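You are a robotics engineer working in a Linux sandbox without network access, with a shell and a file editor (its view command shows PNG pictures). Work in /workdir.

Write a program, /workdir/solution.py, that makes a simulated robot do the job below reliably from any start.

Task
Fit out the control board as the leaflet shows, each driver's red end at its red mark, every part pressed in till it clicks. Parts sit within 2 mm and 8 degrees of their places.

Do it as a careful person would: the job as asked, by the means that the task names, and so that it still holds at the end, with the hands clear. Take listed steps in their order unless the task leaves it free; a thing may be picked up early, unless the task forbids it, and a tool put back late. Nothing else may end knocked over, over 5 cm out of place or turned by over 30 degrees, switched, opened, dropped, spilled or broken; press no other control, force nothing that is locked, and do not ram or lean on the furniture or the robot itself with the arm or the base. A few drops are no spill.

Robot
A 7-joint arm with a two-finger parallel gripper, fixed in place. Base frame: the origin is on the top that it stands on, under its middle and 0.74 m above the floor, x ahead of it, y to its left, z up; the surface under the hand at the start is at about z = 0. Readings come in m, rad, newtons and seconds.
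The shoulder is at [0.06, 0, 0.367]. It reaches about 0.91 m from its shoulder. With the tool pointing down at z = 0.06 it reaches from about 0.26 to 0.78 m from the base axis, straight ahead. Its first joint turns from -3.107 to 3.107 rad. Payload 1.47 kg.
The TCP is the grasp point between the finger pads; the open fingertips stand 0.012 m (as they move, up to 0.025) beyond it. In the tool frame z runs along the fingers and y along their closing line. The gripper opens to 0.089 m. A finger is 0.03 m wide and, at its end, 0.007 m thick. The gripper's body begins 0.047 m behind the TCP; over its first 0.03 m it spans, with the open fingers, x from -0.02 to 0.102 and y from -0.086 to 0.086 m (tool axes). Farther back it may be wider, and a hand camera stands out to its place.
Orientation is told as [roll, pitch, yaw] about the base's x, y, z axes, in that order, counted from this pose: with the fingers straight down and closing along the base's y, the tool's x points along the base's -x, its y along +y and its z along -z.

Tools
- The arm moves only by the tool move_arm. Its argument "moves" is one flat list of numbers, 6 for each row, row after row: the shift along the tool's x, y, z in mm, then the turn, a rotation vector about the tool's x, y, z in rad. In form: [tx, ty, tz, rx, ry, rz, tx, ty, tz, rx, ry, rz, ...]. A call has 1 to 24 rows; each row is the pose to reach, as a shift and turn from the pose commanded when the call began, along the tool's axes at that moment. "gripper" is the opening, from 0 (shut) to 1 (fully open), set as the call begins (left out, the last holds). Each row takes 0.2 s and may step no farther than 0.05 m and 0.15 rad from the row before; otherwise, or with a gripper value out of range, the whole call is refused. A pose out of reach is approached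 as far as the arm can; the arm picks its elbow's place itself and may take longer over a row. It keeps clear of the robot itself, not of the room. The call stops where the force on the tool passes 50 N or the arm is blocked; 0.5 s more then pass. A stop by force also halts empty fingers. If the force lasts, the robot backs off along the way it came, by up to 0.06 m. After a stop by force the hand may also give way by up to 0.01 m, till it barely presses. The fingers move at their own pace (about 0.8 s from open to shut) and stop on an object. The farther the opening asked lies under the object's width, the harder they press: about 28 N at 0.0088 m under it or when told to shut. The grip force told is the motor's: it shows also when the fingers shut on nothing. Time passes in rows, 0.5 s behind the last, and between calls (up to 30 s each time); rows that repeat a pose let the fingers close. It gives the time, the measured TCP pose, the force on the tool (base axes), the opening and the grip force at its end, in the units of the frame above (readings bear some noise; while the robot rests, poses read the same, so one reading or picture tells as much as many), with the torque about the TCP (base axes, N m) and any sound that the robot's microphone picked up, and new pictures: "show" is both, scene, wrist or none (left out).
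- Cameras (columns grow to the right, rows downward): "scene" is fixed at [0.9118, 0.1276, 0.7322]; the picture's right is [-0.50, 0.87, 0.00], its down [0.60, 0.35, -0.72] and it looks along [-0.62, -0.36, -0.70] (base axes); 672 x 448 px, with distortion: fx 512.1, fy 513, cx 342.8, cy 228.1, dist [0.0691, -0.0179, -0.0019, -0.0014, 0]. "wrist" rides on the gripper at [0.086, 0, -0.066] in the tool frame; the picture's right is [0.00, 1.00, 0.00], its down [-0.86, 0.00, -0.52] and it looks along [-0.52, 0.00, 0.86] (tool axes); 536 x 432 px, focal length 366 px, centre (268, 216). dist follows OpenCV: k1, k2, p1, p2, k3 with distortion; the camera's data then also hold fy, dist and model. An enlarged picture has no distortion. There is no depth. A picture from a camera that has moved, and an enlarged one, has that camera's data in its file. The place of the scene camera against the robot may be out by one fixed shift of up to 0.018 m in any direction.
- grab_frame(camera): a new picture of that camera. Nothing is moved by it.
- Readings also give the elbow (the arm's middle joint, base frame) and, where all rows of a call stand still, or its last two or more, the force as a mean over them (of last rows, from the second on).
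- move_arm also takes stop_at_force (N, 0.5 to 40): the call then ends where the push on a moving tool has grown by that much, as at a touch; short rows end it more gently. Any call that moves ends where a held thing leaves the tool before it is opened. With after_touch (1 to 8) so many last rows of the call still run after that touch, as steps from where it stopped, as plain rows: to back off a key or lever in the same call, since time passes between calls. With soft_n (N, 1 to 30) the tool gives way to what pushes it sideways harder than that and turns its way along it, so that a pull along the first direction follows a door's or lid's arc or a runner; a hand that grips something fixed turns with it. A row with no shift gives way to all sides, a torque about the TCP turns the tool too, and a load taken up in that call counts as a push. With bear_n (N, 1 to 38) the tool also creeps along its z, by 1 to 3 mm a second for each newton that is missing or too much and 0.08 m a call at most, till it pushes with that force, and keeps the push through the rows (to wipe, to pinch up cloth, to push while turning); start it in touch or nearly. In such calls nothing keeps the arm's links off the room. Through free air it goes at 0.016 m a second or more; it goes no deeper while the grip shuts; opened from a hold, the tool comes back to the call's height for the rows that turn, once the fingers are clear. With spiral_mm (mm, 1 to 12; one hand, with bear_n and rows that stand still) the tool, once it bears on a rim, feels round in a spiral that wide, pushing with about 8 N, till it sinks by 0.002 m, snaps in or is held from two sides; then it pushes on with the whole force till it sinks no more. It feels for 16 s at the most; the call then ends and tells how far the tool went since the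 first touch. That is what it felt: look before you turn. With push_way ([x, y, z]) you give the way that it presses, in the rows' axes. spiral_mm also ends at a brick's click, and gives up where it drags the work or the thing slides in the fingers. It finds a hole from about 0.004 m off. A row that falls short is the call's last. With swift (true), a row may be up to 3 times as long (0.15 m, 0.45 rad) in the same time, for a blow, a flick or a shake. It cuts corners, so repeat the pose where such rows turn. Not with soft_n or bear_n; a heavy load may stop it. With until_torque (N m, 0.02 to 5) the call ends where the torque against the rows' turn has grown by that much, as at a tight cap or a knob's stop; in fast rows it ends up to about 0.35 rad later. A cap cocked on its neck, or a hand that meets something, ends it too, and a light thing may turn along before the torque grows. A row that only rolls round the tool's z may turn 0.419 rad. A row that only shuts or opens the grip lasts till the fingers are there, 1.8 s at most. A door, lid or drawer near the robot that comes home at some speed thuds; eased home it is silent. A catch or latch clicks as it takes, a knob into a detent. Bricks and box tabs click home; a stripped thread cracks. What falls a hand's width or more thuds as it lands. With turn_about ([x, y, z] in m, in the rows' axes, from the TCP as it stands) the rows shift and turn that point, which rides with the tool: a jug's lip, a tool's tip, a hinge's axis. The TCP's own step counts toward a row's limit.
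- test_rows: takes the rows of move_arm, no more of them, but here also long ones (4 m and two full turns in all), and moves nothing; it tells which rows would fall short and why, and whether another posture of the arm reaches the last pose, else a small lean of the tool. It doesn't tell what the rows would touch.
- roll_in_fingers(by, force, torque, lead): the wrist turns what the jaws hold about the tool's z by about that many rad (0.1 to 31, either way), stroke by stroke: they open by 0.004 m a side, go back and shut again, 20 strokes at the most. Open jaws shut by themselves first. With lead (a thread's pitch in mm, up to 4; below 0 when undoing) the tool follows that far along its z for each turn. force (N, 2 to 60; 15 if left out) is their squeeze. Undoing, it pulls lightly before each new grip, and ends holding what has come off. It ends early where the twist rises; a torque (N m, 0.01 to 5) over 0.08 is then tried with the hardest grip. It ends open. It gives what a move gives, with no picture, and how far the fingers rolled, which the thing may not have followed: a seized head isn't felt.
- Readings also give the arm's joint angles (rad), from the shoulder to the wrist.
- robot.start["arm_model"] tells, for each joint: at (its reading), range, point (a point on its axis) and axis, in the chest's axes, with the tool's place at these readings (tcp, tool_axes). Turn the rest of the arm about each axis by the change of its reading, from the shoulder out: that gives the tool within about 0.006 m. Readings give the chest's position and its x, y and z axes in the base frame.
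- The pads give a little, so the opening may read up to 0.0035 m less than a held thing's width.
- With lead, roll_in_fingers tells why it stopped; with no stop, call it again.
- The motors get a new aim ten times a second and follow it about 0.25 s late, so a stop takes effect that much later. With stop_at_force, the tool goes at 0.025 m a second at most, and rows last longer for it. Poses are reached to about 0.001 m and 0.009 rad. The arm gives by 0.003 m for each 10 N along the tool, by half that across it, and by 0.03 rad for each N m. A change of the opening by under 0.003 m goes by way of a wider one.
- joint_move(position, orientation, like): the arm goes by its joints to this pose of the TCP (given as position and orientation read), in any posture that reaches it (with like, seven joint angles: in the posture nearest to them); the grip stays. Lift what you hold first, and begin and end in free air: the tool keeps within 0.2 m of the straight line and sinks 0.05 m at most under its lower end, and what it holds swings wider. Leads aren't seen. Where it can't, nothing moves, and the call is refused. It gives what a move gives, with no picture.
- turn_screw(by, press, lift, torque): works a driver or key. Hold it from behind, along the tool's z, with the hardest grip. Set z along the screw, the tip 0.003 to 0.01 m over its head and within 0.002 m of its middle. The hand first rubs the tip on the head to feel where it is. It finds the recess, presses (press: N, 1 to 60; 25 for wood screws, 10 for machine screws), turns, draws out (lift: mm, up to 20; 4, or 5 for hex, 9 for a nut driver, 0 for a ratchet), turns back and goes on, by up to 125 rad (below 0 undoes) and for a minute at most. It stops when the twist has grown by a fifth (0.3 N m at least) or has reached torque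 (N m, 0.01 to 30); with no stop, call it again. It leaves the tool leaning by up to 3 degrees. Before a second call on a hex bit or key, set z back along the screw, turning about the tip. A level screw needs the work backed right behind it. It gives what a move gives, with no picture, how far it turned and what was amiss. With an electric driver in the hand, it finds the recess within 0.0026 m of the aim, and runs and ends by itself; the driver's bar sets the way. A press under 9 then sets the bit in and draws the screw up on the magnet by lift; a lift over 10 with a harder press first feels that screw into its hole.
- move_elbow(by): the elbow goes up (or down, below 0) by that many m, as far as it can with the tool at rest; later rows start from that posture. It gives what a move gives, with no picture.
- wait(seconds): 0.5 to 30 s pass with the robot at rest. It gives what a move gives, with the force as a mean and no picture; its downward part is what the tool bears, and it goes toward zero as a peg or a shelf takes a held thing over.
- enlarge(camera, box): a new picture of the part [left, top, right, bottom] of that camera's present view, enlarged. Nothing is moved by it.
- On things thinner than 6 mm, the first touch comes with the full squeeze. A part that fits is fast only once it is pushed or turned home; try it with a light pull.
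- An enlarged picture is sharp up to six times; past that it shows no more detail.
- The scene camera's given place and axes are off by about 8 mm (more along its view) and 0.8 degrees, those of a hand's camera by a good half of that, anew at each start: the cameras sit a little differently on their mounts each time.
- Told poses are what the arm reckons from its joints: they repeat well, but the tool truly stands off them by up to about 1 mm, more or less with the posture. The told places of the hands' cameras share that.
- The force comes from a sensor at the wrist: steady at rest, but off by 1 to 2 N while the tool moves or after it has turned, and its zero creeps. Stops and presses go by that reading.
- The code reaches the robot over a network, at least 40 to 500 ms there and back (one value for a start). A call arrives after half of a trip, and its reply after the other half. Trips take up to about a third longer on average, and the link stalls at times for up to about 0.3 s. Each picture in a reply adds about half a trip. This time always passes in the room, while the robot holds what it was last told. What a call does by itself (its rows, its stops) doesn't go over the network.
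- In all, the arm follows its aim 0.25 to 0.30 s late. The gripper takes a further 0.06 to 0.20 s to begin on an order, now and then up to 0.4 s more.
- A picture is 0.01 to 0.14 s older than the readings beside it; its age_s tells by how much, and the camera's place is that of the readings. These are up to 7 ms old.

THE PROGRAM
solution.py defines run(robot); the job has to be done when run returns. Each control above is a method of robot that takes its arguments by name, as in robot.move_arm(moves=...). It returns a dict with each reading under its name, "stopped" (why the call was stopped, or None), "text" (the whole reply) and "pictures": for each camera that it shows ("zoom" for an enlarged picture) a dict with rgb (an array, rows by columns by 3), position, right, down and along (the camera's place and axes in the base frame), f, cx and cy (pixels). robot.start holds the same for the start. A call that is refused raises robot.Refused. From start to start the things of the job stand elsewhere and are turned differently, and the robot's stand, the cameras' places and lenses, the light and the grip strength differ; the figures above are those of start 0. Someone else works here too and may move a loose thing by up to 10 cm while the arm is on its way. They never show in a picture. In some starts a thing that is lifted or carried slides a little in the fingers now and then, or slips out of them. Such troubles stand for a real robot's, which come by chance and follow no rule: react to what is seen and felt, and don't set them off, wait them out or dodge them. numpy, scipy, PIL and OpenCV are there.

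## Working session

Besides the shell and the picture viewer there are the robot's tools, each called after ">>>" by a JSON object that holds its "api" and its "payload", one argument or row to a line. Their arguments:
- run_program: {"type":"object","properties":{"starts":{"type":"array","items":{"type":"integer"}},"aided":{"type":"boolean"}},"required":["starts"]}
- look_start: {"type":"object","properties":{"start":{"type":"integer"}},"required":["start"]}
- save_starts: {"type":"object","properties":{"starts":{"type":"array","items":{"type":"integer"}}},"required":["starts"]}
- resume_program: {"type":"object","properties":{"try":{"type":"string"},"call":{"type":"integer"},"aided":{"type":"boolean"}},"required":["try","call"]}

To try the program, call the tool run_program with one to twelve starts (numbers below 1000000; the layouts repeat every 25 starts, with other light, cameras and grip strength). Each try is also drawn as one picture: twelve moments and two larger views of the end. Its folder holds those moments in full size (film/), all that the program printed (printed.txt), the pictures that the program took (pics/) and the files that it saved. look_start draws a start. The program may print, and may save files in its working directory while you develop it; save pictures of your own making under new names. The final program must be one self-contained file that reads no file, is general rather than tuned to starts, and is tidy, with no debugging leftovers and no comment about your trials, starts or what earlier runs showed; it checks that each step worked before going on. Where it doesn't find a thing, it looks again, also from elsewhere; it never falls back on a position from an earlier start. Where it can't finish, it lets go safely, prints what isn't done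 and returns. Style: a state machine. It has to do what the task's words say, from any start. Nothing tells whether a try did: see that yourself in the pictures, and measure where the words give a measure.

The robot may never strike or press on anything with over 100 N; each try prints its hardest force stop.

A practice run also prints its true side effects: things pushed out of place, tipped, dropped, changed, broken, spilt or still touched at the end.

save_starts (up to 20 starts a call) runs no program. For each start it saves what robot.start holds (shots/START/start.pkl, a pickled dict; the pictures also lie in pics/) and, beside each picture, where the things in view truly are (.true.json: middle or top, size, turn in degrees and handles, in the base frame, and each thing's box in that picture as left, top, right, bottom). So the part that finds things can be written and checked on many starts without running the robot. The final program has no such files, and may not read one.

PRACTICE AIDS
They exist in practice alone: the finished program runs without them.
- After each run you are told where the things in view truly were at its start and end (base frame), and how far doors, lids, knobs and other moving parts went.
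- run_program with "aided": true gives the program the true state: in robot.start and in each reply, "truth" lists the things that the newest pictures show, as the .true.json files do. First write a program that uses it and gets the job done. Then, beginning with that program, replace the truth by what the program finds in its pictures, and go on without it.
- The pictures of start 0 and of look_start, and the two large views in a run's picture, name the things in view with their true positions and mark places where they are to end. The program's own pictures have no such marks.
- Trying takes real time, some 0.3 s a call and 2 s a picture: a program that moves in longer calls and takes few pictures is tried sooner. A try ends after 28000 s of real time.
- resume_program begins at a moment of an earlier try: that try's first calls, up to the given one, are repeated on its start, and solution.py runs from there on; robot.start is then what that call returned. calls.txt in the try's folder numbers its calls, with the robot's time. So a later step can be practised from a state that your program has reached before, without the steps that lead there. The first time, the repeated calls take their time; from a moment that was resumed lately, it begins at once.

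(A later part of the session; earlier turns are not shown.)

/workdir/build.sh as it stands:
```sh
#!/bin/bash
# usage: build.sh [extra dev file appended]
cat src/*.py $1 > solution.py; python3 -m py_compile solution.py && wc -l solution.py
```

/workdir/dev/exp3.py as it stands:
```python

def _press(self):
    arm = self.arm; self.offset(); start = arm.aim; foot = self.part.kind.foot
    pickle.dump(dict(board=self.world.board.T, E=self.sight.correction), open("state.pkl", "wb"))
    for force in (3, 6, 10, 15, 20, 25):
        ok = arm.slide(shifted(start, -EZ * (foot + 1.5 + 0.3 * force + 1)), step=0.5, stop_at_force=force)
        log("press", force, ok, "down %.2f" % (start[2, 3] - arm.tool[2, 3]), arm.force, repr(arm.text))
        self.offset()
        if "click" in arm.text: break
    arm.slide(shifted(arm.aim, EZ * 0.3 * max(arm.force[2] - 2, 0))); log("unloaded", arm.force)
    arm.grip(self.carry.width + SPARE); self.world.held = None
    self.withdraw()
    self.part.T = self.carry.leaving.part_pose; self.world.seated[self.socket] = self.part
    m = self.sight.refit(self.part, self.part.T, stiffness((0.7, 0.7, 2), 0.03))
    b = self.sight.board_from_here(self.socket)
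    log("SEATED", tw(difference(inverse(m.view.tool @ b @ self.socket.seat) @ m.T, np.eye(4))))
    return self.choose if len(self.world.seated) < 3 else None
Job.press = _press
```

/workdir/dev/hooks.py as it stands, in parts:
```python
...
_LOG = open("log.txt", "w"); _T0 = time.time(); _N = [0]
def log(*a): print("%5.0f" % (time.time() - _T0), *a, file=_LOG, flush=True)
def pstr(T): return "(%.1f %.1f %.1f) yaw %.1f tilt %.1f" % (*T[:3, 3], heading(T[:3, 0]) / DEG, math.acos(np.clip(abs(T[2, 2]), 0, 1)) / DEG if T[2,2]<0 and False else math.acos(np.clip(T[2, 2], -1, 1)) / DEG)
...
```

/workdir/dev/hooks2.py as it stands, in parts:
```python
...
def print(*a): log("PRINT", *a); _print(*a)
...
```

```bash
cd /workdir && cat src/70* src/80*
```

```text
# ----------------------------------------------------------------------------
# Planning: how to hold a part, and where to set it down for a new hold.
# ----------------------------------------------------------------------------

SPARE = 7.0               # the fingers open this much wider than a part
LIFT, STANDOFF = 15.0, 35.0   # a part is raised straight up by the first, then taken away by the second
REGRASP = 2.0             # the cost of setting a part down on the way
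TABLE = Solid.of([box("none", 4000, 4000, (-100, 0))], 0.3)


class Grasps:
    """Many ways to hold a kind of part: the tool's poses in the part's frame, the openings, the costs.
    Grasps with the same orientation share a stance."""

    DEPTHS, SIDEWAYS = (0.35, 0.5, 0.62, 0.72, 0.8, 0.87, 1.05), (0, -5, 5, -9, 9, -13, 13)

    def __init__(self, kind):
        body, angles, rows = kind.solid.with_berth(0), np.arange(-24, 24) * 7.5 * DEG, []
        shares = np.linspace(-0.96, 0.96, 25)
        for (index, axis, cost), sign, k in itertools.product(kind.handles, (1, -1), range(len(angles))):
            half, closing, side = body.half[index], sign * np.eye(3)[axis], np.eye(3)[1 - axis]
            along = math.sin(angles[k]) * side - math.cos(angles[k]) * EZ
            R, width = np.column_stack([np.cross(closing, along), closing, along]), 2 * half[axis]
            x, _, z = (((shares[:, None, None] * side + shares[:, None] * EZ) * half).reshape(-1, 3) @ R).T
            for share, sideways in itertools.product(self.DEPTHS, self.SIDEWAYS):
                depth = (2 * share - 1) * (np.abs(along) @ half)
                pinched = x[(np.abs(x - sideways) < 15) & (z < depth) & (z > depth - 36)]
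                area = 4 * half[1 - axis] * half[2] * len(pinched) / len(x)
                if area > 18:
                    T = pose(R, body.middle[index] + R @ (sideways, 0, depth - fingertip(width)))
                    rows.append((T, width, cost + 40 / area + 0.04 * abs(pinched.mean() - sideways),
                                 4 * k + 2 * axis + (sign > 0)))
        self.poses, self.width, self.cost, self.stance = map(np.array, zip(*rows))
        fits = self.room(np.eye(4), body, np.ones(len(rows), bool), wider=2.4) > 1.0
        self.poses, self.width, self.cost, self.stance = (x[fits] for x in (self.poses, self.width, self.cost, self.stance))
        self.slack = np.zeros(len(self.poses))   # how far each may cut into the berths

    def plus(self, grasp, width):
        """These grasps and, as the last, the one in which a part is being held."""
        more = copy.copy(self)
        more.poses = np.concatenate([self.poses, grasp[None]])
        more.width, more.cost = np.append(self.width, width), np.append(self.cost, 0)
        more.stance, more.slack = np.append(self.stance, self.stance.max() + 1), np.append(self.slack, 0.6)
        return more

    def room(self, T, obstacles, among, wider=0.0, sweep=0.0):
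        """The room round the hand in each grasp of a part at T."""
        room, obstacles = np.full(len(self.poses), -1.0), obstacles.near(T[:3, 3], 270)
        for width in np.unique(self.width[among]):
            chosen = among & (self.width == width)
            room[chosen] = hand(width + wider, sweep).solid.clearance(T @ self.poses[chosen], obstacles)
        return room

    def crowding(self, T, obstacles, among):
        """What each grasp of a part at T costs for its slant and for want of room."""
        slant = np.arccos(np.clip(-self.poses[:, :3, 2] @ T[2, :3], -1, 1))
        room = self.room(T, obstacles, among & (slant < 76 * DEG), sweep=SPARE) + self.slack
        return np.where(room > 0, 0.8 * (1 - room / 3) ** 2 + 0.5 * slant ** 2, np.inf)


@functools.lru_cache(maxsize=None)
def grasps_of(kind):
    return Grasps(kind)


class Place:
    """A pose that a part may have, and what each grasp costs there. A goal ends the plan."""

    def __init__(self, T, costs, toll=0.0, goal=False, checked=True):
        self.T, self.costs, self.toll, self.goal, self.checked = T, costs, toll, goal, checked


class Approach:
    """The way of the tool to a part: from far, by near, to the grasp."""

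    def __init__(self, part_pose, grasp, away, joints):
        self.part_pose, self.grasp, self.away, self.joints = part_pose, grasp, away, joints

    def path(self, part_pose=None):
        tool = (self.part_pose if part_pose is None else part_pose) @ self.grasp
        return shifted(tool, LIFT * EZ + STANDOFF * self.away), shifted(tool, LIFT * EZ), tool


class Carry:
    """One carry of a part: the width at which it is held, the approaches for taking and for leaving it,
    and whether it ends in the socket."""

    def __init__(self, width, taking, leaving, final):
        self.width, self.taking, self.leaving, self.final = width, taking, leaving, final


class Planner:
    def __init__(self, world):
        self.world, self.failures = world, []   # poses of the tool in which something went wrong

    def plan(self, part, socket, regrasp=REGRASP, width=None):
        """The next carry of a part toward its socket, or with no socket to a free spot; None if there is none.
        A part that is in the hand comes with the width at which it is held."""
        world, kind = self.world, part.kind
        grasps, obstacles = grasps_of(kind), world.obstacles(part)
        if width:
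            grasps = grasps.plus(inverse(part.grip), width)
            start = Place(None, np.r_[np.full(len(grasps.cost) - 1, np.inf), 0])
        else:
            start = Place(part.T, self.rate(grasps, part.T, obstacles))
        places = [self.seat(grasps, T, obstacles) for T in world.seats(socket)] if socket else []
        direct = min(((start.costs + grasps.cost + p.costs).min() for p in places), default=np.inf)
        for widen in (False, True)[int(direct > start.costs.min() + regrasp + 2):]:
            if widen and np.isfinite(start.costs).any():
                places += self.stations(part, grasps, obstacles, regrasp, goal=not socket)
            while chain := self.cheapest(grasps, start, places):
                approaches = self.checked(kind, grasps, chain, obstacles)
                if approaches:
                    return Carry(grasps.width[chain[0][1]], *approaches[:2], bool(socket) and len(chain) == 2)
        return None

    def checked(self, kind, grasps, chain, obstacles):
        """The approaches along a chain. If one is wanting, the costs are put right and None is given."""
        approaches = []
        for place, g in chain:
            if not place.checked:
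                place.costs, place.checked = self.rate(grasps, place.T, obstacles), True
                return None
            in_hand = place.T is None
            approaches.append(None if in_hand else self.approach(kind, place.T, grasps.poses[g], grasps.width[g], obstacles))
            if not in_hand and approaches[-1] is None:
                alike = np.linalg.norm(grasps.poses[:, :3, 3] - grasps.poses[g, :3, 3], axis=1) < 12
                place.costs[alike & (grasps.stance == grasps.stance[g])] = np.inf
                return None
        return approaches

    @staticmethod
    def cheapest(grasps, start, places):
        """The cheapest chain of up to three carries from the start to a goal, as (place, grasp) for each
        taking and leaving; None if there is none."""
        if not places:
            return None
        costs, tolls, goals = (np.array([getattr(p, name) for p in places]) for name in ("costs", "toll", "goal"))
        levels = [np.where(goals, tolls, np.inf)]   # the cost from each place on, with so many carries left
        for _ in range(2):
            holding = grasps.cost + (costs + levels[-1][:, None]).min(0)
            levels.append(tolls + np.where(goals, 0, (costs + holding).min(1)))
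        chain, here = [], start
        while not here.goal:
            total = costs + levels.pop()[:, None] + here.costs + grasps.cost
            k, g = np.unravel_index(total.argmin(), total.shape)
            if not np.isfinite(total[k, g]):
                return None
            chain += [(here, g), (places[k], g)]
            here = places[k]
        return chain

    def rate(self, grasps, T, obstacles, among=True):
        costs = grasps.crowding(T, obstacles, among)
        for tool in self.failures:
            if np.linalg.norm(tool[:3, 3] - T[:3, 3]) < 60:
                likeness_of_turn = np.einsum("nij,ij->n", grasps.poses[:, :3, :3], T[:3, :3].T @ tool[:3, :3])
                costs += 1.2 * (likeness_of_turn > 1 + 2 * math.cos(20 * DEG))
        return self.with_reach(grasps, [T], costs, obstacles)[0]

    def with_reach(self, grasps, poses, costs, obstacles):
        """The costs of the grasps at each of the poses, with the awkwardness of the arm added."""
        order = np.argsort(costs)[:np.isfinite(costs).sum()]
        stances, first = np.unique(grasps.stance[order], return_index=True)
        awkward = np.full((len(poses), grasps.stance.max() + 1), np.inf)
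        if len(stances):
            tools = np.concatenate([T @ grasps.poses[order[first]] for T in poses])
            awkward[:, stances] = self.world.postures(tools, obstacles)[1].reshape(len(poses), -1)
        return costs + awkward[:, grasps.stance]

    def seat(self, grasps, T, obstacles):
        lean = np.arccos(np.clip(-grasps.poses[:, 2, 2], -1, 1))
        return Place(T, self.rate(grasps, T, obstacles, lean < 50 * DEG) + 2 * (lean / (20 * DEG)) ** 2, goal=True)

    def stations(self, part, grasps, obstacles, toll, goal):
        """Where the part could be set down: on free spots of the table, or flat over a rack's corner."""
        spots, places = self.free_spots(part, obstacles), []
        groups = [([flat_pose(*spot[:2], yaw) @ rest for spot in spots for yaw in np.arange(8) * math.pi / 4],
                   TABLE, 0.1 / steady) for rest, steady in part.kind.rests if steady > 7 * DEG]
        if part.kind.perch is not None and self.world.racks and not goal:
            corners = [rack.T @ flat_pose(x * RACK.shape.high[0], y * RACK.shape.high[1], math.atan2(y, x), RACK_TOP)
                       for rack in self.world.racks for x in (-1, 1) for y in (-1, 1)]
            support = Solid.joined([TABLE, RACK.solid.at(self.world.racks[0].T)])
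            groups.append(([T @ part.kind.perch for T in corners], support, 0.2))
        for poses, support, risk in groups:
            rough = self.with_reach(grasps, poses, grasps.crowding(poses[0], support, True) + 0.1, obstacles)
            places += [Place(T, costs, toll + risk, goal, False) for T, costs in zip(poses, rough)]
        others = self.world.obstacles(part, *self.world.racks)
        return [p for p in places if np.isfinite(p.costs).any() and others.distances(p.T[:3, 3] + 30 * EZ).min() > 25]

    def free_spots(self, part, obstacles):
        """Two spots on the table, well apart, with room round them and within easy reach."""
        world, ((x0, y0), (x1, y1)) = self.world, WORK_AREA
        spots = apply(world.board.T, [(x, y, 0) for x in range(x0 + 60, x1 - 60, 15) for y in range(y0 + 60, y1 - 60, 15)])
        room = Solid.joined([t.kind.solid.at(t.T) for t in world.things(part)]).distances(spots + 10 * EZ).min(1)
        radius = np.linalg.norm((spots - world.arm.kinematics.points[0])[:, :2], axis=1)
        merit = np.minimum(room, 110) - 0.4 * np.maximum(np.abs(radius - 460) - 60, 0)
        merit -= 0.03 * np.linalg.norm(spots - world.board.middle, axis=1)
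        first = spots[merit.argmax()]
        return first, spots[np.where(np.linalg.norm(spots - first, axis=1) > 170, merit, -np.inf).argmax()]

    def approach(self, kind, T, grasp, width, obstacles):
        """A free way to and from a grasp: straight from above, or else along the fingers."""
        world, tool, empty = self.world, T @ grasp, hand(width, SPARE).solid
        laden = Solid.joined([empty, kind.solid.at(inverse(grasp))])
        (joints,), (awkward,) = world.postures(tool[None], obstacles)
        rising = np.array([shifted(tool, share * LIFT * EZ) for share in (0.25, 0.5, 0.75)])
        if not np.isfinite(awkward) or empty.clearance(rising, obstacles).min() <= 0:
            return None
        for away in (EZ, -tool[:3, 2], unit(-tool[:3, 2] * [1, 1, 0.3])):
            leaving = np.array([shifted(tool, LIFT * EZ + share * STANDOFF * away) for share in np.linspace(0, 1, 6)])
            postures, awkward = world.arm.kinematics.inverse(leaving, near=joints)
            room = laden.clearance(leaving, obstacles, 8.0)
            if np.isfinite(awkward).all() and room.min() > 0 and room[-1] > 6 and world.arm_clearance(postures, obstacles).min() > 3:
                return Approach(T, grasp, away, postures[-1])
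        return None

# ----------------------------------------------------------------------------
# The job, as a state machine.
# ----------------------------------------------------------------------------

TOUCH = 4.0            # N that count as a touch
LOOKING = 50.0         # the opening at which the fingers leave the view free
MOST_ATTEMPTS = 14     # looks at a part, for one socket
SEARCH_DISTANCES = (330, 250, 430)


class Job:
    """Each state is a method that does its step, checks it and gives the next state."""

    def __init__(self, robot):
        self.arm = Arm(robot)
        self.world = World(self.arm)
        self.sight, self.planner = Sight(self.world), Planner(self.world)
        self.socket = self.part = self.carry = None
        self.way_out = []        # poses by which the hand leaves where it is
        self.last_seen = None    # where a part was before it went missing
        self.attempts = self.searches = self.carries = self.troubles = 0
        self.given_up = []

    def run(self):
        state = self.rise
        while state:
            try:
                state = state()
            except Trouble as trouble:
                print(f"Trouble: {trouble}")
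                self.troubles += 1
                state = self.recover if self.troubles < 40 and self.world.leaflet else self.finish

    # Getting to know the bench

    def rise(self):
        arm = self.arm
        if not arm.slide(shifted(arm.aim, EZ * max(TALL + 60 - arm.aim[2, 3], 1))):
            arm.slide(shifted(arm.aim, -20 * unit(arm.aim[:3, 3] * [1, 1, 0])))
        return self.find_board

    def find_board(self):
        return self.find_leaflet if self.sight.find_board() else self.finish

    def find_leaflet(self):
        return self.calibrate if self.sight.find_leaflet() else self.finish

    def calibrate(self):
        return self.survey if self.sight.calibrate() else self.finish

    def survey(self):
        self.sight.survey(380, lambda: False)
        return self.choose

    # Choosing a part

    def candidates(self):
        return [p for p in self.world.loose if p.kind is self.socket.kind]

    def choose(self):
        world = self.world
        socket = next((s for s in SOCKETS if s not in world.seated and s not in self.given_up), None)
        if socket is None:
            return self.finish
        if socket is not self.socket:
            self.socket, self.attempts, self.searches, self.carries, self.planner.failures = socket, 0, 0, 0, []
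        if self.attempts >= MOST_ATTEMPTS:
            return self.give_up
        if not self.candidates():
            return self.search
        self.part = min(self.candidates(), key=lambda p: np.linalg.norm(p.middle - world.board.middle)
                        + 2000 * max(0.8 - p.match.support, 0))
        return self.inspect

    def search(self):
        """Look at what could not be made out, then over the bench again."""
        sight, kind = self.sight, self.socket.kind
        if self.searches == len(SEARCH_DISTANCES):
            return self.give_up
        self.arm.grip(WIDEST)
        places = [self.last_seen] * (self.last_seen is not None) + [s.middle for s in self.world.strays if kind in s.kinds]
        for place in places[:4]:
            if not self.candidates() and sight.look_at(place, WIDE_VIEWS if place is self.last_seen else CLOSE_VIEWS):
                sight.scan()
        if not self.candidates():
            sight.survey(SEARCH_DISTANCES[self.searches], self.candidates, self.last_seen)
            self.searches += 1
        return self.choose

    def give_up(self):
        self.given_up.append(self.socket)
        return self.choose

    def inspect(self):
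        """Take a close look at the part and at what lies round it."""
        part, sight = self.part, self.sight
        self.attempts += 1
        self.last_seen = part.middle
        self.arm.grip(max(self.arm.asked, LOOKING))
        eyes = []
        for _ in range(3):
            if not sight.look_at(self.last_seen, shun=eyes, without=[part]):
                break
            eyes.append(apply(self.arm.tool, CAMERA[:3, 3]))
            found = [p for p in sight.scan(self.last_seen) if p.kind is part.kind]
            nearest = min(found, key=lambda p: np.linalg.norm(p.middle - self.last_seen), default=None)
            if nearest and np.linalg.norm(nearest.middle - self.last_seen) < 25:
                self.part = nearest
                return self.plan
            if part not in self.world.loose and not any(np.linalg.norm(s.middle - self.last_seen) < 25 for s in self.world.strays):
                break
        if part in self.world.loose:
            self.world.loose.remove(part)
        return self.choose

    def plan(self):
        self.carry = self.planner.plan(self.part, self.socket, REGRASP * (1 + self.carries / 2))
        return self.reach if self.carry else self.choose

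    # Taking it

    def reach(self):
        arm, part, carry = self.arm, self.part, self.carry
        far, _, tool = carry.taking.path()
        arm.grip(carry.width + SPARE)
        if not self.world.travel(far, carry.taking.joints):
            self.planner.failures.append(tool)
            return self.choose
        match = self.sight.refit(part, part.T, stiffness((1.5, 1.5, 0.5), (0.02, 0.02, 0.06)))
        if not match.good or np.linalg.norm(match.T[:3, 3] - part.T[:3, 3]) > 4:
            self.planner.failures.append(tool)
            return self.choose
        part.T = match.T
        return self.grasp

    def grasp(self):
        arm, world, part, carry = self.arm, self.world, self.part, self.carry
        far, near, tool = carry.taking.path(part.T)
        self.way_out = [near, far]
        if not arm.slide(far, near, tool, step=5.0, stop_at_force=TOUCH):
            arm.slide(shifted(arm.aim, 0.6 * EZ))
        if np.linalg.norm(arm.aim[:3, 3] - tool[:3, 3]) > 2.5:
            self.planner.failures.append(tool)
            raise Trouble("the fingers met something on their way to the part")
        match = self.sight.refit(part, part.T, stiffness(0.7, 0.02))
        if match.quality < 0.3:
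            raise Trouble("the part is no longer between the fingers")
        part.grip = inverse(match.view.tool) @ (match.T if match.good else part.T)
        arm.grip(0)
        if not self.holds():
            self.planner.failures.append(tool)
            raise Trouble("the fingers did not close on the part")
        world.loose.remove(part)
        world.held = part
        self.withdraw()
        self.carries += 1
        return self.bring

    def holds(self):
        return -4.5 < self.arm.opening - self.carry.width < 1.5

    def withdraw(self):
        if self.way_out:
            way, self.way_out = self.way_out, []
            self.arm.slide(*way, step=10.0)

    def grip_is_as_planned(self):
        """Measure how the part sits in the hand, and tell whether the carry can go on with that."""
        part, leaving = self.part, self.carry.leaving
        if not self.holds() or not self.sight.measure_grip():
            raise Trouble("the part is not in the hand as it was")
        slip = difference(part.grip, inverse(leaving.grasp))
        return np.linalg.norm(slip[:3]) < 1.5 and np.linalg.norm(slip[3:]) < 3 * DEG

    def bring(self):
        carry = self.carry
        if not self.grip_is_as_planned():
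            return self.replan
        if not self.world.travel(carry.leaving.path()[0], carry.leaving.joints):
            self.planner.failures.append(carry.leaving.path()[2])
            raise Trouble("there is no free way for the part")
        if not self.grip_is_as_planned():
            return self.replan
        return self.align if carry.final else self.set_down

    def replan(self, socket=True):
        """Plan on from the way that the part really sits in the hand."""
        self.attempts += 1
        socket = self.socket if socket and self.attempts < MOST_ATTEMPTS else None
        carry = self.planner.plan(self.part, socket, REGRASP * (1 + self.carries / 2), self.carry.width)
        if carry is None and socket:
            return self.replan(False)
        if carry is None or self.attempts > 2 * MOST_ATTEMPTS:
            return self.finish
        self.carry = carry
        return self.bring

    def set_down(self):
        arm, part = self.arm, self.part
        self.carry.leaving.grasp = inverse(part.grip)
        far, near, tool = self.carry.leaving.path()
        self.way_out = [near, far]
        if not arm.slide(far, near, shifted(tool, 3 * EZ), step=5.0, stop_at_force=TOUCH):
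            self.planner.failures.append(tool)
            raise Trouble("something is in the way of setting the part down")
        arm.slide(shifted(tool, -3 * EZ), step=0.5, stop_at_force=2.0)
        self.let_go()
        self.world.loose.append(part)
        self.withdraw()
        return self.inspect

    def let_go(self):
        self.part.T, self.world.held = self.arm.tool @ self.part.grip, None
        self.arm.grip(self.carry.width + SPARE)

    # Fitting it

    def offset(self):
        """The held part's pose against its seat, and the seat's pose, as one look gives them."""
        self.sight.measure_grip()
        board = self.sight.board_from_here(self.socket)
        seat = board @ inverse(self.world.board.T) @ self.carry.leaving.part_pose
        return inverse(seat) @ self.part.grip, self.arm.aim @ seat

    def align(self):
        arm, part = self.arm, self.part
        self.carry.leaving.grasp = inverse(part.grip)
        far, near, _ = self.carry.leaving.path()
        self.way_out = [near, far]
        arm.slide(far, shifted(near, 3 * EZ), step=5.0, stop_at_force=TOUCH)
        for gap in (5.0, 1.5, 1.5, 1.5):
            offset, seat = self.offset()
            wanted = seat @ pose(position=(0, 0, part.kind.foot + gap))
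            arm.slide(wanted @ inverse(part.grip), step=2.0)
        return self.press

    def press(self):
        return None

    # When things go wrong, and at the end

    def recover(self):
        """Get clear, and go on from what is then in the hand."""
        arm, world = self.arm, self.world
        if world.held and arm.opening > 2.0:
            self.withdraw()
            self.carry.width = self.carry.width if self.holds() else arm.opening + 1
            return self.replan
        if world.held:
            self.last_seen, world.held = apply(arm.tool, world.held.grip[:3, 3]) * [1, 1, 0], None
        if self.carry:
            arm.grip(max(self.carry.width, arm.opening) + SPARE if arm.asked == 0 else arm.asked)
        self.withdraw()
        return self.choose

    def finish(self):
        missing = [s.name for s in SOCKETS if s not in self.world.seated]
        print(f"Not done: {', '.join(missing)}." if missing else "All parts are fitted.")


def run(robot):
    Job(robot).run()
```

```bash
cd /workdir && python3 - <<'E'
s=open('dev/hooks.py').read()
s=s.replace('''def log(*a): print("%5.0f" % (time.time() - _T0), *a, file=_LOG, flush=True)''','''def log(*a): _LOG.write(" ".join(["%5.0f" % (time.time() - _T0)] + [str(x) for x in a]) + "\\n"); _LOG.flush()''')
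open('dev/hooks.py','w').write(s)
E
./build.sh "dev/hooks.py dev/hooks2.py dev/exp3.py"
```

```text
1994 solution.py
```

>>> {"api": "run_program", "payload": {
  "starts": [1]
}}

```text
start 1: the program ran to its end; ended at 294 s after 253 calls; force stops 0; side effects: none; picture: runs/013_start1/film.png
truly, at the start (base frame, m): extruder driver middle [0.161, 0.275, 0.012], turned -88.0 degrees; axis driver middle [0.347, 0.219, 0.012], turned -26.0 degrees; extruder driver middle [0.287, 0.325, 0.012], turned -148.0 degrees; axis driver middle [0.224, 0.296, 0.02], turned -46.0 degrees; firmware stick middle [0.26, 0.258, 0.027], turned -46.0 degrees; narrow terminal plug middle [0.294, -0.093, 0.01], turned -119.0 degrees; wide terminal plug middle [0.34, -0.067, 0.01], turned 80.0 degrees; narrow terminal plug middle [0.633, -0.072, 0.01], turned -16.0 degrees; blade fuse middle [0.648, -0.122, 0.002], turned -155.0 degrees; bed relay middle [0.449, 0.042, 0.012], turned -94.0 degrees; blade fuse middle [0.572, 0.058, 0.002], turned 65.0 degrees; control board leaflet middle [0.477, 0.329, 0.133], turned -43.0 degrees; module rack middle [0.224, 0.296, 0.008], turned -46.0 degrees; module rack middle [0.11, 0.216, 0.008], turned -45.0 degrees
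truly, at the end (base frame, m): axis driver middle [0.33, 0.09, 0.025], turned -45.0 degrees; axis driver middle [0.289, 0.131, 0.025], turned -45.0 degrees; extruder driver middle [0.287, 0.325, 0.012], turned -148.0 degrees; axis driver middle [0.31, 0.11, 0.025], turned -45.0 degrees; narrow terminal plug middle [0.294, -0.093, 0.01], turned -119.0 degrees; wide terminal plug middle [0.34, -0.067, 0.01], turned 80.0 degrees; narrow terminal plug middle [0.633, -0.072, 0.01], turned -16.0 degrees; blade fuse middle [0.648, -0.122, 0.002], turned -155.0 degrees; bed relay middle [0.449, 0.042, 0.012], turned -94.0 degrees; blade fuse middle [0.572, 0.058, 0.002], turned 65.0 degrees; module rack middle [0.223, 0.295, 0.008], turned -46.0 degrees; module rack middle [0.527, -0.046, 0.008], turned -45.0 degrees; module rack middle [0.456, -0.131, 0.008], turned -45.0 degrees; module rack middle [0.11, 0.216, 0.008], turned -45.0 degrees; control board leaflet middle [0.477, 0.329, 0.133], turned -43.0 degrees
```

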